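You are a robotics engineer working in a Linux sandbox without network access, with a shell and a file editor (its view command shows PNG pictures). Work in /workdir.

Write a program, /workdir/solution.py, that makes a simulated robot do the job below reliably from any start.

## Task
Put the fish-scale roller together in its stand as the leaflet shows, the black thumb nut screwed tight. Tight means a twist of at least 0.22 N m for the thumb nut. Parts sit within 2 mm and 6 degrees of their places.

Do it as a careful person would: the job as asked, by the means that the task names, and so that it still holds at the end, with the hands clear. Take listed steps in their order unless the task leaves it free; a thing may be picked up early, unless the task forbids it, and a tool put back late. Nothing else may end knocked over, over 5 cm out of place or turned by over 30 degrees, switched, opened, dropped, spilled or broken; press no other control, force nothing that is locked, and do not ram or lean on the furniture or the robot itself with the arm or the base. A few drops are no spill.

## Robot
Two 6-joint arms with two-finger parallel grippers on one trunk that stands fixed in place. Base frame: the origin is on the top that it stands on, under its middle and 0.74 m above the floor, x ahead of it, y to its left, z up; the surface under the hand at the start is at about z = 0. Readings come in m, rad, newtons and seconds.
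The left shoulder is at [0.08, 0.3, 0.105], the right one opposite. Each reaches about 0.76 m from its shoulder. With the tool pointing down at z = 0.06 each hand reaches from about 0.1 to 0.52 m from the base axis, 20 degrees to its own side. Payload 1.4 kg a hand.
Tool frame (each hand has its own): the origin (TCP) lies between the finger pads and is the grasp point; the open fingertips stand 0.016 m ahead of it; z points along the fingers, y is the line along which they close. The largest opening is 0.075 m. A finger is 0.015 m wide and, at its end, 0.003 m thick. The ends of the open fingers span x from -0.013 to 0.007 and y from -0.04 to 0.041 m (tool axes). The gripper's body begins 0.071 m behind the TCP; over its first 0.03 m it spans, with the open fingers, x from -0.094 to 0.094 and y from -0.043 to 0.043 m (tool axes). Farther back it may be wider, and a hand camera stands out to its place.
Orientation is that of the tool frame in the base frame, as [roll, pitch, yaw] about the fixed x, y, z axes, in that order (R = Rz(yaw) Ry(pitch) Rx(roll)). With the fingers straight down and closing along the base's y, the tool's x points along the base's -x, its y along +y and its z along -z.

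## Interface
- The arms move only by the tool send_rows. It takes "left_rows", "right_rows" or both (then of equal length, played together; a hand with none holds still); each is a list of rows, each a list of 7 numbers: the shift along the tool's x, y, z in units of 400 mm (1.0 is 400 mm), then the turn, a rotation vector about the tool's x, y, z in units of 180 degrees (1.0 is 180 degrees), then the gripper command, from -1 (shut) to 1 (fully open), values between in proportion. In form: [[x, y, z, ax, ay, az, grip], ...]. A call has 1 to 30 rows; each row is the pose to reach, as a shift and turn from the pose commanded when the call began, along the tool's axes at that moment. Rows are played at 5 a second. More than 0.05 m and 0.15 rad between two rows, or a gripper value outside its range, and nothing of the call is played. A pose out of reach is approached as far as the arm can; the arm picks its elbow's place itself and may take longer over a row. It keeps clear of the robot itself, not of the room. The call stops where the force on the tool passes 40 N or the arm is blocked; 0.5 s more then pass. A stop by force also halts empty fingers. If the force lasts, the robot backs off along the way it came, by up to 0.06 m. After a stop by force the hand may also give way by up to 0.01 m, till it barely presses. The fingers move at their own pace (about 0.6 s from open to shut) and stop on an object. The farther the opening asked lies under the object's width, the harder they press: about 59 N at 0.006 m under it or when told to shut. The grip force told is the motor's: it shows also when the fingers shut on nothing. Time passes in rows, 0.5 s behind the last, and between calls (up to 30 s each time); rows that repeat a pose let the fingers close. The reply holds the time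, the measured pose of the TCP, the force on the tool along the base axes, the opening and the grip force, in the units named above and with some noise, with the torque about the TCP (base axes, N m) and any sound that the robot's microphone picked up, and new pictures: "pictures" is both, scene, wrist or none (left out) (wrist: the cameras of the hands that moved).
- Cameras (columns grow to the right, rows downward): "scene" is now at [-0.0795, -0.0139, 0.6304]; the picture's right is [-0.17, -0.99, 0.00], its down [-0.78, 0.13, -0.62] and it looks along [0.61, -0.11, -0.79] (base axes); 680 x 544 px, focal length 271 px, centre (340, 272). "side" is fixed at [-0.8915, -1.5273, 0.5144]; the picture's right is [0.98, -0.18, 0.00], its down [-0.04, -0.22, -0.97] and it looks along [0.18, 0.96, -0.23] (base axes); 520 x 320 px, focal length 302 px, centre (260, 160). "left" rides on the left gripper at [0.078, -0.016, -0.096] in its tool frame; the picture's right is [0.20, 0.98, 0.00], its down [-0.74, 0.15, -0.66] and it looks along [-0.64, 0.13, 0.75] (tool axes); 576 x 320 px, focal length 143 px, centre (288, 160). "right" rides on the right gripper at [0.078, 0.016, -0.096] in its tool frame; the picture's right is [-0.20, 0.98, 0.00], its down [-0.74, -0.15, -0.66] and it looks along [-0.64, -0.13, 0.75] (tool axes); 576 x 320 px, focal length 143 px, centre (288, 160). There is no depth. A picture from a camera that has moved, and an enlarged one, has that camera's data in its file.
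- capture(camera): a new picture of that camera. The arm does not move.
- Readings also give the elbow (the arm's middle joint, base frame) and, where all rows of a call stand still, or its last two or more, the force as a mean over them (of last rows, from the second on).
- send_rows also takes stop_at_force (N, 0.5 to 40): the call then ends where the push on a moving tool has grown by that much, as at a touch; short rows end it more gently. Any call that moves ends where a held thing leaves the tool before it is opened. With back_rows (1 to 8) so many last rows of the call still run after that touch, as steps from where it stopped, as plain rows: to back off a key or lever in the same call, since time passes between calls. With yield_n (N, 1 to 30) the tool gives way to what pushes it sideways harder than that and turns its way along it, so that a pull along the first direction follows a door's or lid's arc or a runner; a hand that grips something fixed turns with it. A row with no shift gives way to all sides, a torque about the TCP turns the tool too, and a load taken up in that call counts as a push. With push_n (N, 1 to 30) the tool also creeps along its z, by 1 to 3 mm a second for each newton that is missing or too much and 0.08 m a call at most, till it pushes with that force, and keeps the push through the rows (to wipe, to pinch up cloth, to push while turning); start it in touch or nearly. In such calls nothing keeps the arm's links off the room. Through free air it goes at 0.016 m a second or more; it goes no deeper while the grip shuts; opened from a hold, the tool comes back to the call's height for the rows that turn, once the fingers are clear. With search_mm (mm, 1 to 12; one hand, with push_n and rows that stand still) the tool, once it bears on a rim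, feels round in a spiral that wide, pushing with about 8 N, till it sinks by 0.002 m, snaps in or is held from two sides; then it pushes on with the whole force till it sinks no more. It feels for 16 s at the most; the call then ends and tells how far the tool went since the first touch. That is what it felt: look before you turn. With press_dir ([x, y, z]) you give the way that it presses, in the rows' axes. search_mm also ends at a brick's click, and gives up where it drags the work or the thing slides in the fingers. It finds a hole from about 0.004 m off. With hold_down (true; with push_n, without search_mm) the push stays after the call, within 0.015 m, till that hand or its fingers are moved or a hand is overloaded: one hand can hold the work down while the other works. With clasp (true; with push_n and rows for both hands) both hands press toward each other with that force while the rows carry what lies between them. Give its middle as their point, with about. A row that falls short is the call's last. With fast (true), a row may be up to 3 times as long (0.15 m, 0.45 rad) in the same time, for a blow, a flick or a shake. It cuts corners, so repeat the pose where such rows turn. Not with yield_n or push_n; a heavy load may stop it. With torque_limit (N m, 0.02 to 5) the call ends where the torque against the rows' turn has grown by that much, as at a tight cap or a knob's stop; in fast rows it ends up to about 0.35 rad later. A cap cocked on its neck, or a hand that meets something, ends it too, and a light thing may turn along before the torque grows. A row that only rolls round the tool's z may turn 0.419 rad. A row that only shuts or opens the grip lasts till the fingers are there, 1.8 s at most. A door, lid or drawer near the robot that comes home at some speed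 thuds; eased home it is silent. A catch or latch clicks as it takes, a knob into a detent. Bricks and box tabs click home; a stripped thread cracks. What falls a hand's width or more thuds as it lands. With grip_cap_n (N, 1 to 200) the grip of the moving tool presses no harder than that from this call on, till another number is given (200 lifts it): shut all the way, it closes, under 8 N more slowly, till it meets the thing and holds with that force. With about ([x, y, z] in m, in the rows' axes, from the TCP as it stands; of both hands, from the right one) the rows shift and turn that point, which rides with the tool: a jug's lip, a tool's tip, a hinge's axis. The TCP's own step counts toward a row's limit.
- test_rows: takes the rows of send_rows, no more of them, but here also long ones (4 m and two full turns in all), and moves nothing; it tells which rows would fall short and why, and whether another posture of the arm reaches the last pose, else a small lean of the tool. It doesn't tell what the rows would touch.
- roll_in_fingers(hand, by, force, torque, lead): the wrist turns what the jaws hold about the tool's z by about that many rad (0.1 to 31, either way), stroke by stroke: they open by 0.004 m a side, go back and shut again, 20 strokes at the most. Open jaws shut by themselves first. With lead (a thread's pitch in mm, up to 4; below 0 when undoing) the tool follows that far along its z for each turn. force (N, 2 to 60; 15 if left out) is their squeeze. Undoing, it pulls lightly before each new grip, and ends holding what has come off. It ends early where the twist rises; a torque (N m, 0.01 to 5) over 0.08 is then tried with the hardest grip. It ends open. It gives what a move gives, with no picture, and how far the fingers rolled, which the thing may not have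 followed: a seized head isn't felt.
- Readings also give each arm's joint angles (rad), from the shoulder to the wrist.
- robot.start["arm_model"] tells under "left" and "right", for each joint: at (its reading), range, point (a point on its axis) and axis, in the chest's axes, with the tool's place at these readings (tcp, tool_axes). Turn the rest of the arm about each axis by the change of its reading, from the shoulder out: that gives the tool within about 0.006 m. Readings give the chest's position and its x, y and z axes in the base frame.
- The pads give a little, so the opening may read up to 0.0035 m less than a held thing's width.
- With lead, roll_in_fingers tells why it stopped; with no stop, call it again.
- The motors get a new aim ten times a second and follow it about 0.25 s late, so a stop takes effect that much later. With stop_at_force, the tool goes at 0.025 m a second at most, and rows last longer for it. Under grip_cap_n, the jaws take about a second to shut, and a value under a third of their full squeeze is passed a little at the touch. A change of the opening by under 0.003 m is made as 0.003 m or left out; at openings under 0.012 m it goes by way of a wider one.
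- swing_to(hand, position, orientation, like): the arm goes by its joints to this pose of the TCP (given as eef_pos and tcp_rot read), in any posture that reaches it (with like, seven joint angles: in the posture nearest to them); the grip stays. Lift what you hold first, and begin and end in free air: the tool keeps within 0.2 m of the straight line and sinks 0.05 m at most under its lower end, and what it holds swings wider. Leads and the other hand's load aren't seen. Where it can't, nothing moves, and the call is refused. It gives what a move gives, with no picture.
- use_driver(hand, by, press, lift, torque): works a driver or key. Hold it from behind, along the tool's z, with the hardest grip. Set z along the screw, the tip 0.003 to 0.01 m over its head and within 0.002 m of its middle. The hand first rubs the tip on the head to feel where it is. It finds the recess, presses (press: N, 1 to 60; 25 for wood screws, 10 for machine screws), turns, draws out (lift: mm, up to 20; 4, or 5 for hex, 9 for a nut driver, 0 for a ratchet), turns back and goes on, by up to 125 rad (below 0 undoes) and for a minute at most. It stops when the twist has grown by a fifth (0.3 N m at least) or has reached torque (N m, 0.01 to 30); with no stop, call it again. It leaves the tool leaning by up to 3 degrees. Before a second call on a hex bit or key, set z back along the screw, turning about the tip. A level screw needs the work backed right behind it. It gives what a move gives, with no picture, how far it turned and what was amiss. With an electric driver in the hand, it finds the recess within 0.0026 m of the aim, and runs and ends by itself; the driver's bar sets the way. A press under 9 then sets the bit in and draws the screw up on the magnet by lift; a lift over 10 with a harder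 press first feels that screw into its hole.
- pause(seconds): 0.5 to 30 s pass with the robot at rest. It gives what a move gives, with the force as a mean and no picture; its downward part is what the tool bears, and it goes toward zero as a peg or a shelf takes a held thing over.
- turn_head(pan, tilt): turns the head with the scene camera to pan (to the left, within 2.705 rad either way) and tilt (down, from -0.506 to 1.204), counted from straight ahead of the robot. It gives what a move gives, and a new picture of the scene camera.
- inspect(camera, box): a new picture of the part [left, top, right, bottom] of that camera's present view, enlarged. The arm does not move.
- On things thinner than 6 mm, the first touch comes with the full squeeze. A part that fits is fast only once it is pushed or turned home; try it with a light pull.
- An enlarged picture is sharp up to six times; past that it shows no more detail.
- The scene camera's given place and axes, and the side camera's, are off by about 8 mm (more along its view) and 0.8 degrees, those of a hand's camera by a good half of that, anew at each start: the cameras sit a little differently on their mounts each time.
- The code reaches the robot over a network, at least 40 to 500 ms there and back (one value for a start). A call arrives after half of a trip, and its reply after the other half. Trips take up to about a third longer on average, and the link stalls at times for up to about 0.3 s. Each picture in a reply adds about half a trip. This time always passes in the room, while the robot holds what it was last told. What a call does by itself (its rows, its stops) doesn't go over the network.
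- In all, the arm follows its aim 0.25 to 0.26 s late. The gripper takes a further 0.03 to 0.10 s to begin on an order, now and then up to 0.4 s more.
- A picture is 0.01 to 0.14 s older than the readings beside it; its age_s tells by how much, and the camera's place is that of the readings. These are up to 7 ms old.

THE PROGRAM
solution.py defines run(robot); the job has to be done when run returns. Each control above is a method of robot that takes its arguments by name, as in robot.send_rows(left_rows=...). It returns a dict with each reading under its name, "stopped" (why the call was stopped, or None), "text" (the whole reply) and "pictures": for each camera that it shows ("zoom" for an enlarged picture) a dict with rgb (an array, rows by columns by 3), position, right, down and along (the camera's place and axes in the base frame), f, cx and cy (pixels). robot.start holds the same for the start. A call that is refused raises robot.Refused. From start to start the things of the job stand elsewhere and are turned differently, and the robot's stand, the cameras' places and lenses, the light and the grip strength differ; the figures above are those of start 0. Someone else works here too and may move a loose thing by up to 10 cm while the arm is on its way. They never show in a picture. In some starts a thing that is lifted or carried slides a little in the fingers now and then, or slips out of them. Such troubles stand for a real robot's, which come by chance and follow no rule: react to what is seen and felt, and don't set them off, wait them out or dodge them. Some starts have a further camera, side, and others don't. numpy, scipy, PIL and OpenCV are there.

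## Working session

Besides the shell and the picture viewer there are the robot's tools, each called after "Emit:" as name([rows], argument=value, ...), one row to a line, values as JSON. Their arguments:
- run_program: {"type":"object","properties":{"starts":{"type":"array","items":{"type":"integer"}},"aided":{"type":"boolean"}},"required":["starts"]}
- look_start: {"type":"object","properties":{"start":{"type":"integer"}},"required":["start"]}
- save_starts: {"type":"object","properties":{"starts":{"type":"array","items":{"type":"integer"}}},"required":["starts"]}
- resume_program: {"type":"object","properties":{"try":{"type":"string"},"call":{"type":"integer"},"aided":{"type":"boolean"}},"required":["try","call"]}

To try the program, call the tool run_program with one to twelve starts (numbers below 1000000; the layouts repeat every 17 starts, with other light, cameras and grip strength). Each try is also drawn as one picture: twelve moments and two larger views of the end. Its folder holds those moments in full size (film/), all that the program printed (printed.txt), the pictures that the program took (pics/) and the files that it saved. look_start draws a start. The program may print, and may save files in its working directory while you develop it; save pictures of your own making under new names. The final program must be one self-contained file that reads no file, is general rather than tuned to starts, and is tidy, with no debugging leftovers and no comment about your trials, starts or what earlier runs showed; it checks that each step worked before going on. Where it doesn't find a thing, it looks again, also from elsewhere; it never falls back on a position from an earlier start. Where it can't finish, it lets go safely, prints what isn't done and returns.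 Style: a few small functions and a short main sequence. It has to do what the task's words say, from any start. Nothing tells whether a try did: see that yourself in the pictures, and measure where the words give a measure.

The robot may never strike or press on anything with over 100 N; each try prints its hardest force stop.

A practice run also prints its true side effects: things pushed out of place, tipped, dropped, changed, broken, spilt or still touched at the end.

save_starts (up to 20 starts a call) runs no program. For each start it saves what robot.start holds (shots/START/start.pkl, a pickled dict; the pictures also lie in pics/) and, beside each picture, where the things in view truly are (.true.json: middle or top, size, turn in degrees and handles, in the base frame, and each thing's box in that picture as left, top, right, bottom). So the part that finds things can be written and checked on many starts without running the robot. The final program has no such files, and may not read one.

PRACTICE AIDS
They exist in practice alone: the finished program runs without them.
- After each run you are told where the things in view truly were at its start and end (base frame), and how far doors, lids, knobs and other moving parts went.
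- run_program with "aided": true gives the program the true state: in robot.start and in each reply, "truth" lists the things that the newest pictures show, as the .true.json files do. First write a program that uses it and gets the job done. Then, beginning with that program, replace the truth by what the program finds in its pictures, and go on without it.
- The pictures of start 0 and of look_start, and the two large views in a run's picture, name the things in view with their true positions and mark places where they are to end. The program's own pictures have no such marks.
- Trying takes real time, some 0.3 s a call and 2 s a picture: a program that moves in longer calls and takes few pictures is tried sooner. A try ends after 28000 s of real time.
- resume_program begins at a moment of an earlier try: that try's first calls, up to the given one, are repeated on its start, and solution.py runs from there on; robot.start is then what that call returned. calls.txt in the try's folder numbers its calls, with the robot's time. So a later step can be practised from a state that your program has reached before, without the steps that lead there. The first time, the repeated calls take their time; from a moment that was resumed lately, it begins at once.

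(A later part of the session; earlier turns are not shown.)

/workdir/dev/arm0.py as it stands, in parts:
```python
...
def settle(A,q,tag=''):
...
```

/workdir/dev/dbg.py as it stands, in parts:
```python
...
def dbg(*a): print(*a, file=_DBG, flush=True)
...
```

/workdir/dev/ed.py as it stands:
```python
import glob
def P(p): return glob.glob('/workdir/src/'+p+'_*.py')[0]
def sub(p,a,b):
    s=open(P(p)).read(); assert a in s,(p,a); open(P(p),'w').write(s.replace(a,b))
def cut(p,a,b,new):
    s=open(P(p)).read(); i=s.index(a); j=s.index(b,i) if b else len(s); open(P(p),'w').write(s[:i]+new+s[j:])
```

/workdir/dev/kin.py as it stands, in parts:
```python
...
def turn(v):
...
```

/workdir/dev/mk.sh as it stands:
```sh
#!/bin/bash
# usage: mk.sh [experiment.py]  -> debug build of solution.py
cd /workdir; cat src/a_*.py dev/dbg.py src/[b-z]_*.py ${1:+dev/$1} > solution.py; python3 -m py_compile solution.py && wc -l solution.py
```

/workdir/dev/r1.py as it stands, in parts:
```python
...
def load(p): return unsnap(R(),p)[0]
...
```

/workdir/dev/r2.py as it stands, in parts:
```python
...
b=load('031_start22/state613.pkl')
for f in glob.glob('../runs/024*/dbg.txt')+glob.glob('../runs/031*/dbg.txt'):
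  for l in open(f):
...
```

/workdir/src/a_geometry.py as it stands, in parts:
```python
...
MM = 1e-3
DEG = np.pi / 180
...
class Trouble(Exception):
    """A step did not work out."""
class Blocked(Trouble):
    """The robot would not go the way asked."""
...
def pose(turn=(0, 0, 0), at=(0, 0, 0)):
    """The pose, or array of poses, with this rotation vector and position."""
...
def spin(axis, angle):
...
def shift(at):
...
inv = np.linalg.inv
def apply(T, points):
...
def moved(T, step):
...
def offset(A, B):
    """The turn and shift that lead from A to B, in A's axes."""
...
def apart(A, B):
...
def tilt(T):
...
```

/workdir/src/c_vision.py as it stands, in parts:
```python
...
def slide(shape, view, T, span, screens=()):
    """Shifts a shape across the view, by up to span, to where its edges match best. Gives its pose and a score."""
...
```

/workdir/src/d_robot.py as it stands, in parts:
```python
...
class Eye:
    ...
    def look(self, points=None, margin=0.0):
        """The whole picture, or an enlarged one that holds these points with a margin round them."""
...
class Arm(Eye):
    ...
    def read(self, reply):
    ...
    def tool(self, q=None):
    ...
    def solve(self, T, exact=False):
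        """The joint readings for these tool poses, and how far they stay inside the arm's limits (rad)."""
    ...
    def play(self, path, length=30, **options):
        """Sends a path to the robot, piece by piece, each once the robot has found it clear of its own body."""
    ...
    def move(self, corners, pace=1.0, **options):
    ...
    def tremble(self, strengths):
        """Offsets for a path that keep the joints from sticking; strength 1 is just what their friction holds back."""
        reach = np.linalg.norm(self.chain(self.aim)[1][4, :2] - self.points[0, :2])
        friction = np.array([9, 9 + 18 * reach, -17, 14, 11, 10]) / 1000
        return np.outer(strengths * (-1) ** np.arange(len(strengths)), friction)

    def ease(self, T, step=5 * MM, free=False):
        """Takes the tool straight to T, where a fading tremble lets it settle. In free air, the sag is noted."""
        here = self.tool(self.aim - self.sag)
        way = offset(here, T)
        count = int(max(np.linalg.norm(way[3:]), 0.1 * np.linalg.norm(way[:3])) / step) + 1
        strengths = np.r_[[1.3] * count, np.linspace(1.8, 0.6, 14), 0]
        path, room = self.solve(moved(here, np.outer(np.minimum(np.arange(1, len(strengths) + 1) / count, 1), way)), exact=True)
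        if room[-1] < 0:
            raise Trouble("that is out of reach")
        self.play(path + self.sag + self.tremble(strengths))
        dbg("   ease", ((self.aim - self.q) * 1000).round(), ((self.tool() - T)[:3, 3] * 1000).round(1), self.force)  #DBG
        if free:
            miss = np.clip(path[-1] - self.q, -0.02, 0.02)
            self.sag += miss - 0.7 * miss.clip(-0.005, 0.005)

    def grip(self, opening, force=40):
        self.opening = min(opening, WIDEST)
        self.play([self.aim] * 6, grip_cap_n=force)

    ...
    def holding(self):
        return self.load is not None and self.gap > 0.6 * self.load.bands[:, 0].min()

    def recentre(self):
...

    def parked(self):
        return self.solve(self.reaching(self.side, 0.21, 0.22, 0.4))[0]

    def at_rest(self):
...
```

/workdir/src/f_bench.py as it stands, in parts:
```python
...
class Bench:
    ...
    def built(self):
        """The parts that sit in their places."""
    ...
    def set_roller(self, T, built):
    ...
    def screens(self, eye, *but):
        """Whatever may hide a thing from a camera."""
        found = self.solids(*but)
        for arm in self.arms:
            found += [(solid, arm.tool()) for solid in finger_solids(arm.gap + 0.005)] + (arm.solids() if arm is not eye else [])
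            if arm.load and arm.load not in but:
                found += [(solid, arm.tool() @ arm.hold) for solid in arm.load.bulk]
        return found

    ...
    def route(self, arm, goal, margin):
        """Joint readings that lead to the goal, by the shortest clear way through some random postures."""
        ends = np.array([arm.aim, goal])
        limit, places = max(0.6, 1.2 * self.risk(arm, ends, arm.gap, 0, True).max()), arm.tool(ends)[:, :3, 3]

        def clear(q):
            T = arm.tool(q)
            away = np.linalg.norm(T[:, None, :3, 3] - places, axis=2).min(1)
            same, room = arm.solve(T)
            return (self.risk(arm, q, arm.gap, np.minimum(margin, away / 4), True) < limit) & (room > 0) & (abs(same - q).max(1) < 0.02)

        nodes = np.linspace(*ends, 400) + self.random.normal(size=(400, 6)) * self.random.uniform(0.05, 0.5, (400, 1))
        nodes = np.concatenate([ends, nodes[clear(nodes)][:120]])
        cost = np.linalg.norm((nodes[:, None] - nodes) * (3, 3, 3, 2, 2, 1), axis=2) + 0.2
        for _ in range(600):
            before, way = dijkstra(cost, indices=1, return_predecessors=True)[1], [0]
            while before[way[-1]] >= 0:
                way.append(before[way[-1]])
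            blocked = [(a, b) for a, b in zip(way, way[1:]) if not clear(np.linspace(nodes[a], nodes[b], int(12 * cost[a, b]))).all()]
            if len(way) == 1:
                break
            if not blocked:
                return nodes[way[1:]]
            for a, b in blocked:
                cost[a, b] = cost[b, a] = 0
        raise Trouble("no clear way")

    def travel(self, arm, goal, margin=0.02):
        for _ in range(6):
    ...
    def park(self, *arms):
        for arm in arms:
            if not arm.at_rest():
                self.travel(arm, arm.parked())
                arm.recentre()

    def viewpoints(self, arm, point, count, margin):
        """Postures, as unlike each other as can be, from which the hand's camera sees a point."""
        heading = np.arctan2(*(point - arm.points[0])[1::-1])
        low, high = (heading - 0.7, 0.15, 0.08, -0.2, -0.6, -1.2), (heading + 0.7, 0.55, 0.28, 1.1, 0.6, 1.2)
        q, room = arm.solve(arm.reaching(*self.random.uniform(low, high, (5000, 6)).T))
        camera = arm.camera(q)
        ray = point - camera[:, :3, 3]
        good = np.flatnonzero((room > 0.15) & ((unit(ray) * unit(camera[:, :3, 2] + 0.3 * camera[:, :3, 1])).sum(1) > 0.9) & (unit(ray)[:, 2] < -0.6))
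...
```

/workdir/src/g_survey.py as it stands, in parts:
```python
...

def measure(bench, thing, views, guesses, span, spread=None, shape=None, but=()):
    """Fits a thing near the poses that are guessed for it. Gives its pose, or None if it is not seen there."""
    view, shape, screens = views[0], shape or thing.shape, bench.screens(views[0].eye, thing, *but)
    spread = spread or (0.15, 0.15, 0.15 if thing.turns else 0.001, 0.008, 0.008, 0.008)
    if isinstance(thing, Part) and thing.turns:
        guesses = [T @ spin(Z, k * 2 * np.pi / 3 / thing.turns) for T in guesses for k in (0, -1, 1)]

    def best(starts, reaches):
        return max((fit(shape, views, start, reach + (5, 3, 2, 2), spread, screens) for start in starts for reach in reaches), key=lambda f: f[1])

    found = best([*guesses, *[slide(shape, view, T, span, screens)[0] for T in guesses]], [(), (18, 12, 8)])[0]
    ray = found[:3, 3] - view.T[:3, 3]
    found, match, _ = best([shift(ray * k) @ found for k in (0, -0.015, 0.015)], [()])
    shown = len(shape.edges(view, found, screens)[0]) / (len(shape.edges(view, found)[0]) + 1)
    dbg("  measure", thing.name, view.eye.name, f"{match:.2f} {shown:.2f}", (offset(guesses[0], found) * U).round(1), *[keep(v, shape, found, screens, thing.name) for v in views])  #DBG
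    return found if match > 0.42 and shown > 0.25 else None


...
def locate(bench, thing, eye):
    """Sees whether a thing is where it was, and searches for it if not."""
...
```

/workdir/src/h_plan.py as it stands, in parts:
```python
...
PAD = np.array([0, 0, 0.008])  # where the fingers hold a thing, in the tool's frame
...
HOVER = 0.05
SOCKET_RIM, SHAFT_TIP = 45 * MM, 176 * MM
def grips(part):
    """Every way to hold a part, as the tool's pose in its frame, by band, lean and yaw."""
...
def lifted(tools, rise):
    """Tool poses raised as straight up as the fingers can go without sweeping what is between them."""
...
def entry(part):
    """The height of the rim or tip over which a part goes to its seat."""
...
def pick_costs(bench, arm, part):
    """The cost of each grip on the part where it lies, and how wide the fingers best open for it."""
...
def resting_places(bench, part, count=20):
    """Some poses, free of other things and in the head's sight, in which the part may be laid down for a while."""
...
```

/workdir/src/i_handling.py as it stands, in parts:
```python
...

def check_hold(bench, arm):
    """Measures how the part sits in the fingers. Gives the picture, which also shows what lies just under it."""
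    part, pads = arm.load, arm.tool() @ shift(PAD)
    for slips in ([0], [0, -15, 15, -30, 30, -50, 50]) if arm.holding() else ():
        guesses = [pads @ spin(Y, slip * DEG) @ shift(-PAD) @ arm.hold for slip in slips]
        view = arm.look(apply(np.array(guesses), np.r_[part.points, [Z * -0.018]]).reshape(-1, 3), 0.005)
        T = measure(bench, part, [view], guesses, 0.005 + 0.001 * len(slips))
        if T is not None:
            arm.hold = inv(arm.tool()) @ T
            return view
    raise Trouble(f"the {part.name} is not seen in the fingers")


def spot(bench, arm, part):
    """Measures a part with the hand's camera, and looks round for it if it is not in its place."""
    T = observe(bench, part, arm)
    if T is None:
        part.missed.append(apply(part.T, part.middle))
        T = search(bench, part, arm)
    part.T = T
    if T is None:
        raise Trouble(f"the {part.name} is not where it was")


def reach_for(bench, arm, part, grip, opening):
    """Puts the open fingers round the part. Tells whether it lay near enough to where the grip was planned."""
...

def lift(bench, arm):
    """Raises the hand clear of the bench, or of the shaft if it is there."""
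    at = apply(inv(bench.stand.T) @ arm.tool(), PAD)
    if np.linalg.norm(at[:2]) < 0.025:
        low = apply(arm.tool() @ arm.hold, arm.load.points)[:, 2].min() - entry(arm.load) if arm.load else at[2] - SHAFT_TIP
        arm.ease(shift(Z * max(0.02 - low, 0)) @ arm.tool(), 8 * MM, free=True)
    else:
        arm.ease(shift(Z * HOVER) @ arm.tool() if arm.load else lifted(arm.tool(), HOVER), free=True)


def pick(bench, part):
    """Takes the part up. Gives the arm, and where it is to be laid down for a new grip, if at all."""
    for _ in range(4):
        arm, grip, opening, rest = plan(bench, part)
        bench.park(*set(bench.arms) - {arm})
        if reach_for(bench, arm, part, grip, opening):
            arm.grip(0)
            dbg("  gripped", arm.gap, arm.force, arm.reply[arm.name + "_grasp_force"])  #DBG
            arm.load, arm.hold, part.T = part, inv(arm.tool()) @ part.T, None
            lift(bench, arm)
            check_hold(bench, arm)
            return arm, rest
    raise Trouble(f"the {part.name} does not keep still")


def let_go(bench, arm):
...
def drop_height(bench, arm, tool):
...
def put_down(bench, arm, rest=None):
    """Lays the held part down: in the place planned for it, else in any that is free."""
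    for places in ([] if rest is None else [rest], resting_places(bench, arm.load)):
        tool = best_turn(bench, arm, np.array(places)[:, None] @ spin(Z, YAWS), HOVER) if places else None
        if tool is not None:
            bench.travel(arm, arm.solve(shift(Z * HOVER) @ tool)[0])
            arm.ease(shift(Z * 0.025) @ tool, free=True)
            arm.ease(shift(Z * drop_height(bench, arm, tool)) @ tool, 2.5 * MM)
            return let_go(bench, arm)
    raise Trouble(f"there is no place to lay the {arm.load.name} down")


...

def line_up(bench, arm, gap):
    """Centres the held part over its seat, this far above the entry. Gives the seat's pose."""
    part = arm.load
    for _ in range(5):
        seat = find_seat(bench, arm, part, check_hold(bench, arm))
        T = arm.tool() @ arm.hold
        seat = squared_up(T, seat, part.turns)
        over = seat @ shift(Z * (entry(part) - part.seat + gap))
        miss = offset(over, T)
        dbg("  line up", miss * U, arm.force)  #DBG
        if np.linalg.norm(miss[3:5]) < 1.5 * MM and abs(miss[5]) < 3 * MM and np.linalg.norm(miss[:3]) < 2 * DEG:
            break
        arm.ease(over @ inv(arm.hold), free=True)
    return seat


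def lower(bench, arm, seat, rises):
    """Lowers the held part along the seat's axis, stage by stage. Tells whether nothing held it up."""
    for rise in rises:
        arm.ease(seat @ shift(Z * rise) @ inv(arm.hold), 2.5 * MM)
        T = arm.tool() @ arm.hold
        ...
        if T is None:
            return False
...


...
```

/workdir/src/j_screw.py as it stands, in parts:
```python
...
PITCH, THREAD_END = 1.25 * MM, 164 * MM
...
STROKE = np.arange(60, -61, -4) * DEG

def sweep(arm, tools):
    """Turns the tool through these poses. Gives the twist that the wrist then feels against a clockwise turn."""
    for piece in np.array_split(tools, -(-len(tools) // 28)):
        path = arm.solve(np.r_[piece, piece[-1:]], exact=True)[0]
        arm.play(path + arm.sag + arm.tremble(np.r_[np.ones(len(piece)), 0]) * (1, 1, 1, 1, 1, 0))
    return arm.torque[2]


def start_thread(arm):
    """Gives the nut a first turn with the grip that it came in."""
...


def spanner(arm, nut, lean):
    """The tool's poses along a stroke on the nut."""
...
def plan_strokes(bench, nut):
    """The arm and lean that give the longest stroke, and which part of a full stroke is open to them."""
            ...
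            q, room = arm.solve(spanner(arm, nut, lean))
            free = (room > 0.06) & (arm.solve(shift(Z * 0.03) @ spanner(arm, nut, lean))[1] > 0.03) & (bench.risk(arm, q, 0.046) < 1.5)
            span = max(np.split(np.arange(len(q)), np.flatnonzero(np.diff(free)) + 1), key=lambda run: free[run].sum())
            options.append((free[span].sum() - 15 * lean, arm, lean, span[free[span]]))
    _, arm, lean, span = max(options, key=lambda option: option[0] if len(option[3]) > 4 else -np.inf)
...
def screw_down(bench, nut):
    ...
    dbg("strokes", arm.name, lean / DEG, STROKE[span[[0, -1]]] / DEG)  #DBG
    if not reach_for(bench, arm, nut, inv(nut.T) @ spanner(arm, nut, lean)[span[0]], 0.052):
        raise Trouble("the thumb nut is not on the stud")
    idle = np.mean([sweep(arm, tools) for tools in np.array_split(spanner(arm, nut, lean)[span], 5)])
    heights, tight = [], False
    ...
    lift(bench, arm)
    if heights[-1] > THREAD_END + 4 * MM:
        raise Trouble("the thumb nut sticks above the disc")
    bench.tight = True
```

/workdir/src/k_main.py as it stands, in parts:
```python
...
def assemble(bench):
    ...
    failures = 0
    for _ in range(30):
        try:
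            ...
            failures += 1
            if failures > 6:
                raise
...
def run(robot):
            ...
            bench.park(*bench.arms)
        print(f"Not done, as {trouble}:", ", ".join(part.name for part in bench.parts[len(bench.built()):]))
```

```bash
cd /workdir/dev; grep -h "lower -0.002" ../runs/0{24,31}*/dbg.txt; cat > /tmp/e.py <<'E'
from ed import *
# --- robot
cut('d','    def ease(self','    def grip(self','''    def trace(self, tools, strengths):
        """Takes the tool through these poses, and rests at the last one for as long as the tremble goes on."""
        path, room = self.solve(tools[np.minimum(np.arange(len(strengths)), len(tools) - 1)], exact=True)
        if room[-1] < 0:
            raise Blocked("that is out of reach")
        self.play(path + self.sag + self.tremble(strengths))

    def ease(self, T, step=5 * MM, free=False):
        """Takes the tool straight to T, where a fading tremble lets it settle. In free air, the sag is noted."""
        here = self.tool(self.aim - self.sag)
        way = offset(here, T)
        count = int(max(np.linalg.norm(way[3:]), 0.1 * np.linalg.norm(way[:3])) / step) + 1
        self.trace(moved(here, np.linspace(0, way, count + 1)[1:]), np.r_[[1.3] * count, np.linspace(1.8, 0.6, 14), 0][:, None])
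        dbg("   ease", ((self.aim - self.q) * 1000).round(), ((self.tool() - T)[:3, 3] * 1000).round(1), self.force)  #DBG
        miss = (self.aim - self.sag - self.q) * free
        if abs(miss).max() > 0.06:
            raise Trouble("the hand has met something")
        self.sag += miss.clip(-0.015, 0.015) - 0.7 * miss.clip(-0.005, 0.005)

''')
sub('d','''        return np.outer(strengths * (-1) ** np.arange(len(strengths)), friction)''','''        return strengths * np.outer((-1) ** np.arange(len(strengths)), friction)''')
sub('d','''        return self.load is not None and self.gap > 0.6 * self.load.bands[:, 0].min()
''','''        return self.load is not None and self.gap > 4 * MM

    def held(self):
        """The pose of the part in the fingers."""
        return self.tool() @ self.hold
''')
for p in 'fij':
    s=open(P(p)).read().replace('arm.tool() @ arm.hold','arm.held()'); open(P(p),'w').write(s)
# --- route
sub('f','''        nodes = np.concatenate([ends, nodes[clear(nodes)][:120]])''','''        above = arm.solve(shift(np.outer((0.03, 0.08, 0.15), Z))[:, None] @ arm.tool(ends))[0]
        nodes = np.concatenate([*above, self.random.permutation(nodes)])
        nodes = np.concatenate([ends, nodes[clear(nodes)][:120]])''')
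cut('f','''        raise Trouble("no clear way")

    def travel''','    def park','''        raise Blocked("there is no clear way")

    def travel(self, arm, goal, margin=0.02):
        for attempt in range(6):
            with suppress(Blocked):
                return arm.move(self.route(arm, goal, margin * 0.7 ** attempt), 0.6 if arm.load else 0.9)
        raise Trouble("there is no clear way")

''')
# --- measure
sub('g','shape=None, but=()):','shape=None, but=(), least=0.42):')
sub('g','''    found = best([*guesses, *[slide(shape, view, T, span, screens)[0] for T in guesses]], [(), (18, 12, 8)])[0]''','''    slid = sorted((slide(shape, view, T, span, screens) for T in guesses), key=lambda s: -s[1])
    found = best([*guesses[:3], *[T for T, _ in slid[:10]]], [(), (18, 12, 8)])[0]''')
sub('g','match > 0.42 and','match > least and')
cut('i','def check_hold','def spot','''def check_hold(bench, arm):
    """Measures how the part sits in the fingers, where it may have turned or slid. Gives the picture."""
    part, pads = arm.load, arm.tool() @ shift(PAD)
    slides = np.r_[0, apply(inv(arm.hold), PAD)[2] - np.arange(0.03, part.height, 0.012)]
    for turns, slides, least in (([0], [0], 0.68), ([0, -15, 15, -30, 30, -50, 50], slides, 0.45)) if arm.holding() else ():
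        guesses = [pads @ spin(Y, turn * DEG) @ shift(-PAD) @ arm.hold @ shift(Z * by) for turn in turns for by in slides]
        view = arm.look(apply(np.array(guesses), np.r_[part.points, [Z * -0.018]]).reshape(-1, 3), 0.005)
        T = measure(bench, part, [view], guesses, 0.005 + 0.001 * len(turns), least=least)
        if T is not None:
            arm.hold = inv(arm.tool()) @ T
            return view
    raise Trouble(f"the {part.name} is not seen in the fingers")


''')
cut('i','def lift(','def pick(','''def lift(bench, arm):
    """Raises the hand clear of the bench, or of the shaft if it is there, as far as the arm reaches."""
    rise, at = HOVER, apply(inv(bench.stand.T) @ arm.tool(), PAD)
    if np.linalg.norm(at[:2]) < 0.025:
        rise = max(0.02 - (apply(arm.held(), arm.load.points)[:, 2].min() - entry(arm.load) if arm.load else at[2] - SHAFT_TIP - 0.01), 0)
    rises = np.linspace(rise, 0, 9)[:, None]
    tools = shift(Z * rises) @ arm.tool() if arm.load else lifted(arm.tool(), rises)
    arm.ease(tools[np.argmax(arm.solve(tools)[1] > 0.03)], 6 * MM, free=True)


''')
sub('i','''resting_places(bench, arm.load)):''','''resting_places(bench, arm.load, 150)):''')
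cut('i','def lower(',None,'''def wriggle(arm, goal):
    """Rubs the held part round, and twists a square one to and fro, while the soft arm presses it toward the goal."""
    phase, pushed_off = np.linspace(0, np.pi, 60)[:, None], offset(goal, arm.held())[3:] * (1, 1, 0)
    twist = Z * 12 * DEG * (arm.load.turns == 4) * np.sin(7 * phase)
    rub = 6.5 * MM * (X * np.cos(10 * phase) + Y * np.sin(10 * phase)) - pushed_off / 2
    for piece in np.split(goal @ pose(twist * np.sin(phase), rub * np.sin(phase)), 6):
        if offset(goal, arm.held())[5] > 3 * MM:
            arm.trace(piece @ inv(arm.hold), np.r_[[1.2] * 10, 0][:, None])
            dbg("   wriggle", (offset(goal, arm.held()) * U).round(1), arm.force, arm.torque)  #DBG
    arm.ease(goal @ inv(arm.hold))


def lower(bench, arm, seat):
    """Lowers the held part along the seat's axis, stage by stage. Tells whether it went in."""
    part, top, drop = arm.load, entry(arm.load) - arm.load.seat, drop_height(bench, arm, seat @ inv(arm.hold))
    for rise in [rise for rise in (top - 0.009, top - 0.022) if rise > drop + 0.004] + [drop]:
        goal = seat @ shift(Z * rise)
        arm.ease(goal @ inv(arm.hold), 2.5 * MM)
        dbg("  lower", round(rise, 4), (offset(goal, arm.held()) * U).round(1), arm.force)  #DBG
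        if offset(goal, arm.held())[5] > 4 * MM:
            wriggle(arm, goal)
        if offset(goal, arm.held())[5] > min(top - rise - 0.002, 0.012):
            return False
    T = measure(bench, part, [arm.look(apply(goal, part.points), 0.01)], [arm.held()], 0.006)
    return T is not None and apart(T, arm.held()) < 0.008 and tilt(inv(seat) @ T) < 8 * DEG


def insert(bench, arm):
    """Puts the held part into the socket or onto the shaft, and lets go."""
    part = arm.load
    for _ in range(3):
        seat = line_up(bench, arm)
        if part.turns == 4:
            arm.grip(0, 14)  # so that the socket can turn it square
        if lower(bench, arm, seat):
            if part is bench.parts[-1]:
                start_thread(arm)
            let_go(bench, arm)
            part.T = seat
            return locate(bench, part, arm)
        arm.grip(0)
        lift(bench, arm)
    raise Trouble(f"the {part.name} does not go in")


''')
sub('i','def line_up(bench, arm, gap):','def line_up(bench, arm):')
sub('i','over its seat, this far above the entry.','over its seat, a little above the entry.')
sub('i','part.seat + gap))','part.seat + 0.01))')
# --- screw
cut('j','def sweep','def start_thread','''def sweep(arm, tools):
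    """Turns the tool through these poses. Gives the twist that the wrist then feels against a clockwise turn."""
    arm.trace(tools, np.outer([1] * len(tools) + [0], (1, 1, 1, 1, 1, 0)))
    return arm.torque[2]


''')
sub('j',''' & (arm.solve(shift(Z * 0.03) @ spanner(arm, nut, lean))[1] > 0.03) &''',' &')
sub('j','free[span].sum() - 15 * lean','free[span].sum() - 30 * lean')
sub('j','''    if not reach_for(bench, arm, nut, inv(nut.T) @ spanner(arm, nut, lean)[span[0]], 0.052):
        raise Trouble("the thumb nut is not on the stud")
    idle =''','''    middle, ways_in = len(span) // 2, grips(nut)[0].reshape(-1, 4, 4)
    unlike = np.linalg.norm(offset(spanner(arm, nut, lean)[span[middle]], nut.T @ ways_in), axis=1)
    if not reach_for(bench, arm, nut, ways_in[np.argmin(pick_costs(bench, arm, nut)[0][0].ravel() + 3 * unlike)], 0.052):
        raise Trouble("the thumb nut is not on the stud")
    way_in = inv(shift(nut.T[:3, 3])) @ arm.tool()
    arm.ease(spanner(arm, nut, lean)[span[middle]], free=True)
    sweep(arm, spanner(arm, nut, lean)[span[middle::-1]])
    idle =''')
sub('j','''    lift(bench, arm)
    if heights[-1] > THREAD_END + 4 * MM:
        raise Trouble("the thumb nut sticks above the disc")
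    bench.tight = True
''','''    if heights[-1] > THREAD_END + 4 * MM:
        raise Trouble("the thumb nut sticks above the disc")
    bench.tight = True
    arm.ease(shift(nut.T[:3, 3]) @ way_in)
    lift(bench, arm)
''')
sub('k','for _ in range(30):','for _ in range(50):')
sub('k','failures > 6','failures > 8')
sub('k','''        if not arm.at_rest():
            with suppress(Trouble):
                lift(bench, arm)
        if arm.load and lay_down:
            put_down(bench, arm)
''','''        if not arm.at_rest():
            with suppress(Trouble):
                lift(bench, arm)
        if arm.load:
            try:
                check_hold(bench, arm)
            except Trouble:
                lay_down = True
            if lay_down:
                put_down(bench, arm)
''')
sub('k','''        print(f"Not done, as {trouble}:", ", ".join(part.name for part in bench.parts[len(bench.built()):]))''','''        undone = [f"the {part.name} is not in its place" for part in bench.parts[len(bench.built()):]]
        print(f"Stopped, as {trouble}:", ", ".join(undone + ["the thumb nut is not tight"] * (not bench.tight)) or "the last check is missing")''')
E
python3 /tmp/e.py 2>&1 || (cp /tmp/e.py e_.py; python3 e_.py); ./mk.sh
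cat > r3.py <<'E'
from r1 import *
lib.dbg=lambda *a:0
for d in sorted(glob.glob('../runs/031*')):
    f=max(glob.glob(d+'/state*'),key=lambda f:int(f.split('state')[1][:-4])); b=load(f[8:]); b.set_roller(b.stand.T,b.parts); nut=b.parts[-1]
    for a in b.arms: a.load=None
    arm,lean,span=plan_strokes(b,nut)
    middle, ways_in = len(span) // 2, grips(nut)[0].reshape(-1, 4, 4)
    unlike = np.linalg.norm(offset(spanner(arm, nut, lean)[span[middle]], nut.T @ ways_in), axis=1); c=pick_costs(b, arm, nut)[0][0].ravel(); i=np.argmin(c+3*unlike)
    print(d[-2:],b.stand.T[:2,3],arm.name,round(lean/DEG),STROKE[span[[0,-1]]]/DEG,round(c[i],2),round(unlike[i]/DEG))
E
python3 r3.py
```

```text
  lower -0.002 [-0.1  0.   0.   0.   0.3  1.8] [-0.6  0.2  0.1]
  lower -0.002 [ 0.9 -0.6 -0.1 -1.1 -0.5  1.6] [-0.9  0.7 -0.9]
  lower -0.002 [ 0.4  0.3  0.  -0.4  0.4  2.2] [-0.3  1.2  0.1]
  lower -0.002 [-0.   0.2  0.  -0.2 -0.4  1.3] [0.  0.6 1.4]
  lower -0.002 [ 0.1 -0.3 -0.1 -0.5  1.1  1.7] [-0.1 -0.4  0. ]
  lower -0.002 [ 0.1  0.1 -0.  -0.5  0.4  1.8] [-1.1  0.7 -0.6]
  lower -0.002 [-1.1  0.9 -0.1 -3.1 -2.6  6.3] [ 0.5 -0.6  4.4]
  lower -0.002 [-0.2  0.4  0.1 -0.9 -0.8  2. ] [-1.7  1.1 -1.3]
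  lower -0.002 [0.  0.2 0.  0.6 1.  2.4] [-1.   0.1  0.6]
  lower -0.002 [-0.3  0.1  0.2  0.6  0.6  2.9] [1.9 2.2 2. ]
Traceback (most recent call last):
  File "/tmp/e.py", line 1, in <module>
    from ed import *
ModuleNotFoundError: No module named 'ed'
1436 solution.py
17 [0.31 0.22] left 14 [ 60. -60.] 0.27 7
18 [0.14 0.06] left 17 [ 60. -56.] 0.15 9
19 [0.22 0.21] left 32 [ 44. -40.] 0.22 3
20 [0.22 0.17] left 20 [ 52. -52.] 0.31 7
22 [0.22 0.08] left 8 [ 60. -60.] 0.18 13
24 [0.23 0.31] left 20 [ 48. -48.] 0.41 5
25 [0.33 0.24] left 14 [ 60. -60.] 0.27 6
26 [0.32 0.19] left 14 [ 60. -56.] 0.29 7
28 [0.28 0.28] left 20 [ 60. -60.] 0.18 5
30 [0.24 0.15] left 17 [ 56. -56.] 0.18 8
32 [0.26 0.17] left 23 [ 60. -56.] 0.22 2
33 [0.3  0.11] left 20 [ 60. -60.] 0.12 6
```

Emit:
run_program(starts=[18,19,21,22,23,25,27,28,29,30,31,33])

```text
start 18: the program ran to its end; ended at 1487 s after 989 calls; force stops 0; side effects: none; picture: runs/032_start18/film.png
truly, at the start (base frame, m): roller stand middle [0.148, 0.059, 0.023], turned -76.0 degrees; roller handle middle [0.504, -0.048, 0.086], turned 19.0 degrees; stitch disc middle [0.439, -0.174, 0.022], turned -59.0 degrees; narrow spacer middle [0.33, -0.117, 0.023], turned -59.0 degrees; scale drum middle [0.184, -0.141, 0.013], turned 140.0 degrees; wide spacer middle [0.307, -0.328, 0.016], turned 132.0 degrees; stitch disc middle [0.386, -0.084, 0.022], turned -59.0 degrees; thumb nut middle [0.244, -0.327, 0.01], turned 10.0 degrees; leaflet middle [0.475, 0.32, 0.133], turned -59.0 degrees; roller pan middle [0.399, -0.146, 0.016], turned -59.0 degrees; sprinkles jar middle [0.568, -0.604, 0.035], turned -64.0 degrees; pond cake middle [0.348, 0.185, -0.221], turned -59.0 degrees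; garnish pan middle [0.512, -0.09, -0.247], turned -59.0 degrees
truly, at the end (base frame, m): roller stand middle [0.148, 0.059, 0.023], turned -76.0 degrees; roller handle middle [0.147, 0.059, 0.094], turned 11.0 degrees; stitch disc middle [0.148, 0.059, 0.101], turned -80.0 degrees; scale drum middle [0.148, 0.059, 0.128], turned -150.0 degrees; wide spacer middle [0.148, 0.059, 0.149], turned -36.0 degrees; stitch disc middle [0.148, 0.059, 0.161], turned 20.0 degrees; thumb nut middle [0.147, 0.059, 0.175], turned 128.0 degrees; leaflet middle [0.475, 0.32, 0.133], turned -59.0 degrees; sprinkles jar middle [0.568, -0.604, 0.035], turned -64.0 degrees

start 19: the program ran to its end; ended at 2223 s after 1837 calls; force stops 0; side effects: none; picture: runs/032_start19/film.png
truly, at the start (base frame, m): roller stand middle [0.223, 0.208, 0.023], turned 0.0 degrees; roller handle middle [0.542, -0.137, 0.017], turned 1.0 degrees; stitch disc middle [0.348, -0.202, 0.022], turned -89.0 degrees; narrow spacer middle [0.282, -0.098, 0.023], turned -89.0 degrees; scale drum middle [0.148, -0.214, 0.02], turned -71.0 degrees; wide spacer middle [0.133, -0.146, 0.008], turned 171.0 degrees; stitch disc middle [0.347, -0.097, 0.022], turned -89.0 degrees; thumb nut middle [0.114, -0.074, 0.01], turned 81.0 degrees; roller pan middle [0.327, -0.157, 0.016], turned -89.0 degrees; leaflet middle [0.621, 0.152, 0.133], turned -87.0 degrees; sprinkles jar middle [0.243, -0.638, 0.035], turned -94.0 degrees
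truly, at the end (base frame, m): roller stand middle [0.223, 0.208, 0.023], turned 0.0 degrees; roller handle middle [0.223, 0.208, 0.094], turned -1.0 degrees; stitch disc middle [0.223, 0.208, 0.101], turned 123.0 degrees; scale drum middle [0.223, 0.208, 0.128], turned 69.0 degrees; wide spacer middle [0.223, 0.208, 0.149], turned -83.0 degrees; stitch disc middle [0.223, 0.208, 0.161], turned 152.0 degrees; thumb nut middle [0.223, 0.208, 0.175], turned 163.0 degrees; sprinkles jar middle [0.243, -0.638, 0.035], turned -94.0 degrees; roller pan middle [0.325, -0.159, 0.016], turned -89.0 degrees
Stopped, as the thumb nut does not keep still: the thumb nut is not in its place

start 21: the program ran to its end; ended at 1549 s after 1102 calls; force stops 0; side effects: none; picture: runs/032_start21/film.png
truly, at the start (base frame, m): roller stand middle [0.221, 0.152, 0.023], turned 113.0 degrees; roller handle middle [0.463, 0.019, 0.09], turned 47.0 degrees; stitch disc middle [0.365, -0.124, 0.022], turned -89.0 degrees; narrow spacer middle [0.298, -0.02, 0.023], turned -89.0 degrees; scale drum middle [0.233, -0.095, 0.026], turned 52.0 degrees; wide spacer middle [0.165, -0.117, 0.008], turned 128.0 degrees; stitch disc middle [0.363, -0.019, 0.022], turned -89.0 degrees; thumb nut middle [0.197, -0.217, 0.01], turned 50.0 degrees; roller pan middle [0.344, -0.08, 0.016], turned -89.0 degrees; leaflet middle [0.626, 0.145, 0.133], turned -78.0 degrees; sprinkles jar middle [0.331, -0.574, 0.035], turned -88.0 degrees; pond cake middle [0.451, 0.235, -0.221], turned -83.0 degrees; garnish pan middle [0.489, -0.082, -0.247], turned -83.0 degrees
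truly, at the end (base frame, m): roller stand middle [0.221, 0.152, 0.023], turned 113.0 degrees; roller handle middle [0.221, 0.152, 0.094], turned 113.0 degrees; stitch disc middle [0.221, 0.153, 0.101], turned -102.0 degrees; narrow spacer middle [0.221, 0.153, 0.11], turned -110.0 degrees; scale drum middle [0.221, 0.153, 0.128], turned 22.0 degrees; wide spacer middle [0.221, 0.153, 0.149], turned -152.0 degrees; stitch disc middle [0.221, 0.153, 0.161], turned -81.0 degrees; thumb nut middle [0.221, 0.152, 0.175], turned 80.0 degrees; sprinkles jar middle [0.331, -0.574, 0.035], turned -88.0 degrees

start 22: the program ran to its end; ended at 1521 s after 1061 calls; force stops 0; side effects: none; picture: runs/032_start22/film.png
truly, at the start (base frame, m): roller stand middle [0.219, 0.135, 0.023], turned -97.0 degrees; roller handle middle [0.421, -0.1, 0.09], turned -124.0 degrees; stitch disc middle [0.346, -0.235, 0.022], turned -96.0 degrees; narrow spacer middle [0.292, -0.124, 0.023], turned -96.0 degrees; scale drum middle [0.141, -0.068, 0.013], turned -143.0 degrees; wide spacer middle [0.128, -0.166, 0.008], turned -53.0 degrees; stitch disc middle [0.357, -0.13, 0.022], turned -96.0 degrees; thumb nut middle [0.187, -0.187, 0.019], turned 56.0 degrees; roller pan middle [0.331, -0.188, 0.016], turned -96.0 degrees; leaflet middle [0.654, 0.135, 0.133], turned -102.0 degrees; sprinkles jar middle [0.19, -0.656, 0.035], turned -101.0 degrees
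truly, at the end (base frame, m): roller stand middle [0.219, 0.135, 0.023], turned -97.0 degrees; roller handle middle [0.219, 0.135, 0.094], turned -99.0 degrees; stitch disc middle [0.219, 0.134, 0.101], turned -102.0 degrees; narrow spacer middle [0.219, 0.134, 0.11], turned -159.0 degrees; scale drum middle [0.218, 0.134, 0.128], turned 162.0 degrees; wide spacer middle [0.219, 0.134, 0.149], turned 47.0 degrees; stitch disc middle [0.219, 0.134, 0.161], turned -73.0 degrees; thumb nut middle [0.219, 0.135, 0.175], turned 70.0 degrees; sprinkles jar middle [0.19, -0.656, 0.035], turned -101.0 degrees; roller pan middle [0.331, -0.188, 0.016], turned -96.0 degrees

start 23: the program ran to its end; ended at 1538 s after 1088 calls; force stops 0; side effects: none; picture: runs/032_start23/film.png
truly, at the start (base frame, m): roller stand middle [0.263, 0.157, 0.023], turned 11.0 degrees; roller handle middle [0.392, -0.167, 0.09], turned 62.0 degrees; stitch disc middle [0.332, -0.166, 0.022], turned -83.0 degrees; narrow spacer middle [0.254, -0.071, 0.023], turned -83.0 degrees; scale drum middle [0.139, -0.184, 0.022], turned 73.0 degrees; wide spacer middle [0.127, -0.093, 0.015], turned -122.0 degrees; stitch disc middle [0.318, -0.062, 0.022], turned -83.0 degrees; thumb nut middle [0.22, -0.22, 0.018], turned 64.0 degrees; roller pan middle [0.306, -0.124, 0.016], turned -83.0 degrees; leaflet middle [0.601, 0.12, 0.133], turned -84.0 degrees; sprinkles jar middle [0.295, -0.635, 0.035], turned -91.0 degrees
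truly, at the end (base frame, m): roller stand middle [0.263, 0.157, 0.023], turned 11.0 degrees; roller handle middle [0.263, 0.156, 0.094], turned 101.0 degrees; stitch disc middle [0.263, 0.156, 0.101], turned -102.0 degrees; narrow spacer middle [0.263, 0.156, 0.11], turned -104.0 degrees; scale drum middle [0.263, 0.156, 0.128], turned -131.0 degrees; wide spacer middle [0.263, 0.156, 0.149], turned 1.0 degrees; stitch disc middle [0.263, 0.156, 0.161], turned -77.0 degrees; thumb nut middle [0.263, 0.156, 0.175], turned 89.0 degrees; sprinkles jar middle [0.295, -0.635, 0.035], turned -91.0 degrees; roller pan middle [0.306, -0.124, 0.016], turned -83.0 degrees

start 25: the program ran to its end; ended at 1322 s after 1008 calls; force stops 0; side effects: none; picture: runs/032_start25/film.png
truly, at the start (base frame, m): roller stand middle [0.334, 0.237, 0.023], turned -152.0 degrees; roller handle middle [0.548, -0.076, 0.055], turned -99.0 degrees; stitch disc middle [0.365, -0.174, 0.022], turned -95.0 degrees; narrow spacer middle [0.309, -0.064, 0.023], turned -95.0 degrees; scale drum middle [0.189, -0.132, 0.027], turned 174.0 degrees; wide spacer middle [0.239, -0.223, 0.019], turned -151.0 degrees; stitch disc middle [0.374, -0.069, 0.022], turned -95.0 degrees; thumb nut middle [0.123, -0.094, 0.01], turned -64.0 degrees; roller pan middle [0.349, -0.127, 0.016], turned -95.0 degrees; sprinkles jar middle [0.194, -0.564, 0.035], turned -103.0 degrees; leaflet middle [0.685, 0.059, 0.133], turned -98.0 degrees
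truly, at the end (base frame, m): roller stand middle [0.334, 0.237, 0.023], turned -152.0 degrees; roller handle middle [0.334, 0.238, 0.094], turned -63.0 degrees; stitch disc middle [0.334, 0.238, 0.161], turned -62.0 degrees; narrow spacer middle [0.334, 0.238, 0.11], turned -30.0 degrees; scale drum middle [0.334, 0.238, 0.128], turned -141.0 degrees; wide spacer middle [0.334, 0.238, 0.149], turned -171.0 degrees; stitch disc middle [0.334, 0.238, 0.101], turned 18.0 degrees; thumb nut middle [0.334, 0.238, 0.175], turned 40.0 degrees; sprinkles jar middle [0.194, -0.564, 0.035], turned -103.0 degrees

start 27: the program ran to its end; ended at 1403 s after 1020 calls; force stops 0; side effects: none; picture: runs/032_start27/film.png
truly, at the start (base frame, m): roller stand middle [0.193, 0.142, 0.023], turned -158.0 degrees; roller handle middle [0.46, -0.087, 0.086], turned -84.0 degrees; stitch disc middle [0.321, -0.157, 0.022], turned -102.0 degrees; narrow spacer middle [0.278, -0.041, 0.023], turned -102.0 degrees; scale drum middle [0.232, -0.152, 0.021], turned 119.0 degrees; wide spacer middle [0.118, -0.036, 0.008], turned 1.0 degrees; stitch disc middle [0.342, -0.054, 0.022], turned -102.0 degrees; thumb nut middle [0.094, -0.118, 0.01], turned 55.0 degrees; roller pan middle [0.31, -0.109, 0.016], turned -102.0 degrees; leaflet middle [0.656, 0.178, 0.133], turned -101.0 degrees; sprinkles jar middle [0.125, -0.561, 0.035], turned -107.0 degrees; pond cake middle [0.495, 0.169, -0.221], turned -102.0 degrees; garnish pan middle [0.43, -0.144, -0.247], turned -102.0 degrees; fin pan middle [0.56, 0.483, -0.226], turned -102.0 degrees
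truly, at the end (base frame, m): roller stand middle [0.192, 0.14, 0.023], turned -157.0 degrees; roller handle middle [0.192, 0.14, 0.094], turned -66.0 degrees; stitch disc middle [0.192, 0.14, 0.101], turned -91.0 degrees; narrow spacer middle [0.192, 0.14, 0.11], turned -129.0 degrees; scale drum middle [0.192, 0.14, 0.128], turned 81.0 degrees; wide spacer middle [0.192, 0.14, 0.149], turned -90.0 degrees; stitch disc middle [0.192, 0.14, 0.161], turned 160.0 degrees; thumb nut middle [0.192, 0.14, 0.175], turned 91.0 degrees; sprinkles jar middle [0.125, -0.561, 0.035], turned -107.0 degrees

start 28: the program crashed; ended at 328 s after 188 calls; force stops 0; side effects: none; picture: runs/032_start28/film.png
truly, at the start (base frame, m): roller stand middle [0.282, 0.282, 0.023], turned -125.0 degrees; roller handle middle [0.269, -0.155, 0.09], turned -101.0 degrees; stitch disc middle [0.333, -0.154, 0.022], turned -99.0 degrees; narrow spacer middle [0.285, -0.04, 0.023], turned -99.0 degrees; scale drum middle [0.143, -0.033, 0.013], turned 68.0 degrees; wide spacer middle [0.141, -0.202, 0.017], turned 143.0 degrees; stitch disc middle [0.349, -0.05, 0.022], turned -99.0 degrees; thumb nut middle [0.182, -0.116, 0.018], turned -3.0 degrees; roller pan middle [0.32, -0.106, 0.016], turned -99.0 degrees; leaflet middle [0.664, 0.11, 0.133], turned -98.0 degrees; sprinkles jar middle [0.155, -0.566, 0.035], turned -104.0 degrees
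truly, at the end (base frame, m): roller stand middle [0.282, 0.282, 0.023], turned -125.0 degrees; roller handle middle [0.282, 0.282, 0.094], turned -125.0 degrees; stitch disc middle [0.333, -0.154, 0.022], turned -99.0 degrees; narrow spacer middle [0.285, -0.04, 0.023], turned -99.0 degrees; scale drum middle [0.143, -0.033, 0.013], turned 68.0 degrees; wide spacer middle [0.141, -0.202, 0.017], turned 143.0 degrees; stitch disc middle [0.349, -0.05, 0.022], turned -99.0 degrees; thumb nut middle [0.182, -0.116, 0.018], turned -3.0 degrees; leaflet middle [0.664, 0.11, 0.133], turned -98.0 degrees; roller pan middle [0.32, -0.106, 0.016], turned -99.0 degrees
Traceback (most recent call last):
  File "solution.py", line 1430, in run
    assemble(bench)
    ~~~~~~~~^^^^^^^
  File "solution.py", line 1410, in assemble
    advance(bench, bench.parts[len(bench.built())])
    ~~~~~~~^^^^^^^^^^^^^^^^^^^^^^^^^^^^^^^^^^^^^^^^
  File "solution.py", line 1379, in advance
    insert(bench, arm)
    ~~~~~~^^^^^^^^^^^^
  File "solution.py", line 1249, in insert
    return locate(bench, part, arm)
  File "solution.py", line 893, in locate
    thing.T = search(bench, thing, eye) if T is None else T
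              ~~~~~~^^^^^^^^^^^^^^^^^^^
  File "solution.py", line 878, in search
    plain, best = bench_colour(view), (None, 0.48)
                  ~~~~~~~~~~~~^^^^^^
  File "solution.py", line 646, in bench_colour
    return np.median(sample(view.rgb, view.project(near[view.shows(near)])), axis=0)
                     ~~~~~~^^^^^^^^^^^^^^^^^^^^^^^^^^^^^^^^^^^^^^^^^^^^^^^^
  File "solution.py", line 326, in sample
    grid = np.float32(uv).reshape(-1, uv.shape[-2], 2)
ValueError: cannot reshape array of size 0 into shape (0,2)

start 29: the program ran to its end; ended at 1403 s after 1014 calls; force stops 0; side effects: none; picture: runs/032_start29/film.png
truly, at the start (base frame, m): roller stand middle [0.236, 0.151, 0.023], turned 143.0 degrees; roller handle middle [0.474, -0.135, 0.09], turned -168.0 degrees; stitch disc middle [0.387, -0.118, 0.022], turned -77.0 degrees; narrow spacer middle [0.3, -0.03, 0.023], turned -77.0 degrees; scale drum middle [0.194, -0.16, 0.021], turned 172.0 degrees; wide spacer middle [0.299, -0.171, 0.016], turned 10.0 degrees; stitch disc middle [0.364, -0.016, 0.022], turned -77.0 degrees; thumb nut middle [0.116, -0.077, 0.01], turned -142.0 degrees; leaflet middle [0.561, 0.307, 0.133], turned -78.0 degrees; roller pan middle [0.358, -0.079, 0.016], turned -77.0 degrees; sprinkles jar middle [0.375, -0.567, 0.035], turned -82.0 degrees
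truly, at the end (base frame, m): roller stand middle [0.236, 0.151, 0.023], turned 143.0 degrees; roller handle middle [0.236, 0.151, 0.094], turned 142.0 degrees; stitch disc middle [0.236, 0.15, 0.101], turned -102.0 degrees; narrow spacer middle [0.236, 0.15, 0.11], turned -106.0 degrees; scale drum middle [0.236, 0.15, 0.128], turned -86.0 degrees; wide spacer middle [0.236, 0.15, 0.149], turned 14.0 degrees; stitch disc middle [0.236, 0.15, 0.161], turned -95.0 degrees; thumb nut middle [0.236, 0.151, 0.175], turned -87.0 degrees; sprinkles jar middle [0.375, -0.567, 0.035], turned -82.0 degrees; leaflet middle [0.561, 0.307, 0.133], turned -78.0 degrees

start 30: the program ran to its end; ended at 1605 s after 1101 calls; force stops 0; side effects: none; picture: runs/032_start30/film.png
truly, at the start (base frame, m): roller stand middle [0.237, 0.145, 0.023], turned 48.0 degrees; roller handle middle [0.46, -0.227, 0.09], turned 78.0 degrees; stitch disc middle [0.357, -0.218, 0.022], turned -89.0 degrees; narrow spacer middle [0.29, -0.114, 0.023], turned -89.0 degrees; scale drum middle [0.195, -0.067, 0.027], turned 140.0 degrees; wide spacer middle [0.15, -0.283, 0.008], turned 7.0 degrees; stitch disc middle [0.355, -0.113, 0.022], turned -89.0 degrees; thumb nut middle [0.123, -0.146, 0.01], turned -103.0 degrees; roller pan middle [0.336, -0.173, 0.016], turned -89.0 degrees; leaflet middle [0.609, 0.181, 0.133], turned -95.0 degrees; sprinkles jar middle [0.253, -0.655, 0.035], turned -94.0 degrees
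truly, at the end (base frame, m): roller stand middle [0.237, 0.145, 0.023], turned 47.0 degrees; roller handle middle [0.236, 0.145, 0.094], turned 47.0 degrees; stitch disc middle [0.236, 0.145, 0.161], turned -102.0 degrees; narrow spacer middle [0.237, 0.145, 0.11], turned -149.0 degrees; scale drum middle [0.237, 0.145, 0.128], turned -105.0 degrees; wide spacer middle [0.236, 0.145, 0.149], turned -137.0 degrees; stitch disc middle [0.237, 0.145, 0.101], turned -1.0 degrees; thumb nut middle [0.236, 0.145, 0.175], turned -66.0 degrees; sprinkles jar middle [0.253, -0.655, 0.035], turned -94.0 degrees; roller pan middle [0.336, -0.173, 0.016], turned -89.0 degrees

start 31: the program ran to its end; ended at 1381 s after 1008 calls; force stops 0; side effects: none; picture: runs/032_start31/film.png
truly, at the start (base frame, m): roller stand middle [0.235, 0.142, 0.023], turned 106.0 degrees; roller handle middle [0.469, -0.042, 0.086], turned -21.0 degrees; stitch disc middle [0.353, -0.116, 0.022], turned -86.0 degrees; narrow spacer middle [0.281, -0.016, 0.023], turned -86.0 degrees; scale drum middle [0.153, -0.115, 0.02], turned 118.0 degrees; wide spacer middle [0.254, -0.183, 0.019], turned -36.0 degrees; stitch disc middle [0.346, -0.011, 0.022], turned -86.0 degrees; thumb nut middle [0.288, -0.121, 0.018], turned -86.0 degrees; leaflet middle [0.624, 0.244, 0.133], turned -90.0 degrees; roller pan middle [0.33, -0.073, 0.016], turned -86.0 degrees; sprinkles jar middle [0.317, -0.589, 0.035], turned -92.0 degrees
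truly, at the end (base frame, m): roller stand middle [0.235, 0.142, 0.023], turned 106.0 degrees; roller handle middle [0.235, 0.141, 0.094], turned -74.0 degrees; stitch disc middle [0.235, 0.141, 0.161], turned -90.0 degrees; narrow spacer middle [0.235, 0.141, 0.11], turned -122.0 degrees; scale drum middle [0.235, 0.141, 0.128], turned -109.0 degrees; wide spacer middle [0.235, 0.141, 0.149], turned -56.0 degrees; stitch disc middle [0.235, 0.141, 0.101], turned 11.0 degrees; thumb nut middle [0.235, 0.141, 0.175], turned -103.0 degrees; sprinkles jar middle [0.317, -0.589, 0.035], turned -92.0 degrees

start 33: the program ran to its end; ended at 1366 s after 1072 calls; force stops 0; side effects: none; picture: runs/032_start33/film.png
truly, at the start (base frame, m): roller stand middle [0.241, 0.12, 0.023], turned 55.0 degrees; roller handle middle [0.503, -0.119, 0.016], turned -4.0 degrees; stitch disc middle [0.297, -0.183, 0.022], turned -94.0 degrees; narrow spacer middle [0.239, -0.074, 0.023], turned -94.0 degrees; scale drum middle [0.078, -0.106, 0.013], turned 179.0 degrees; wide spacer middle [0.231, -0.13, 0.016], turned 113.0 degrees; stitch disc middle [0.304, -0.078, 0.022], turned -94.0 degrees; thumb nut middle [0.111, -0.037, 0.014], turned -30.0 degrees; roller pan middle [0.28, -0.137, 0.016], turned -94.0 degrees; leaflet middle [0.583, 0.113, 0.133], turned -93.0 degrees; sprinkles jar middle [0.157, -0.622, 0.035], turned -99.0 degrees
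truly, at the end (base frame, m): roller stand middle [0.241, 0.12, 0.023], turned 55.0 degrees; roller handle middle [0.241, 0.12, 0.094], turned 54.0 degrees; stitch disc middle [0.241, 0.12, 0.161], turned -97.0 degrees; narrow spacer middle [0.241, 0.12, 0.11], turned -126.0 degrees; scale drum middle [0.241, 0.12, 0.128], turned -74.0 degrees; wide spacer middle [0.241, 0.12, 0.149], turned 143.0 degrees; stitch disc middle [0.241, 0.12, 0.101], turned -20.0 degrees; thumb nut middle [0.241, 0.12, 0.175], turned -144.0 degrees; sprinkles jar middle [0.157, -0.622, 0.035], turned -99.0 degrees; roller pan middle [0.281, -0.137, 0.016], turned -94.0 degrees
```

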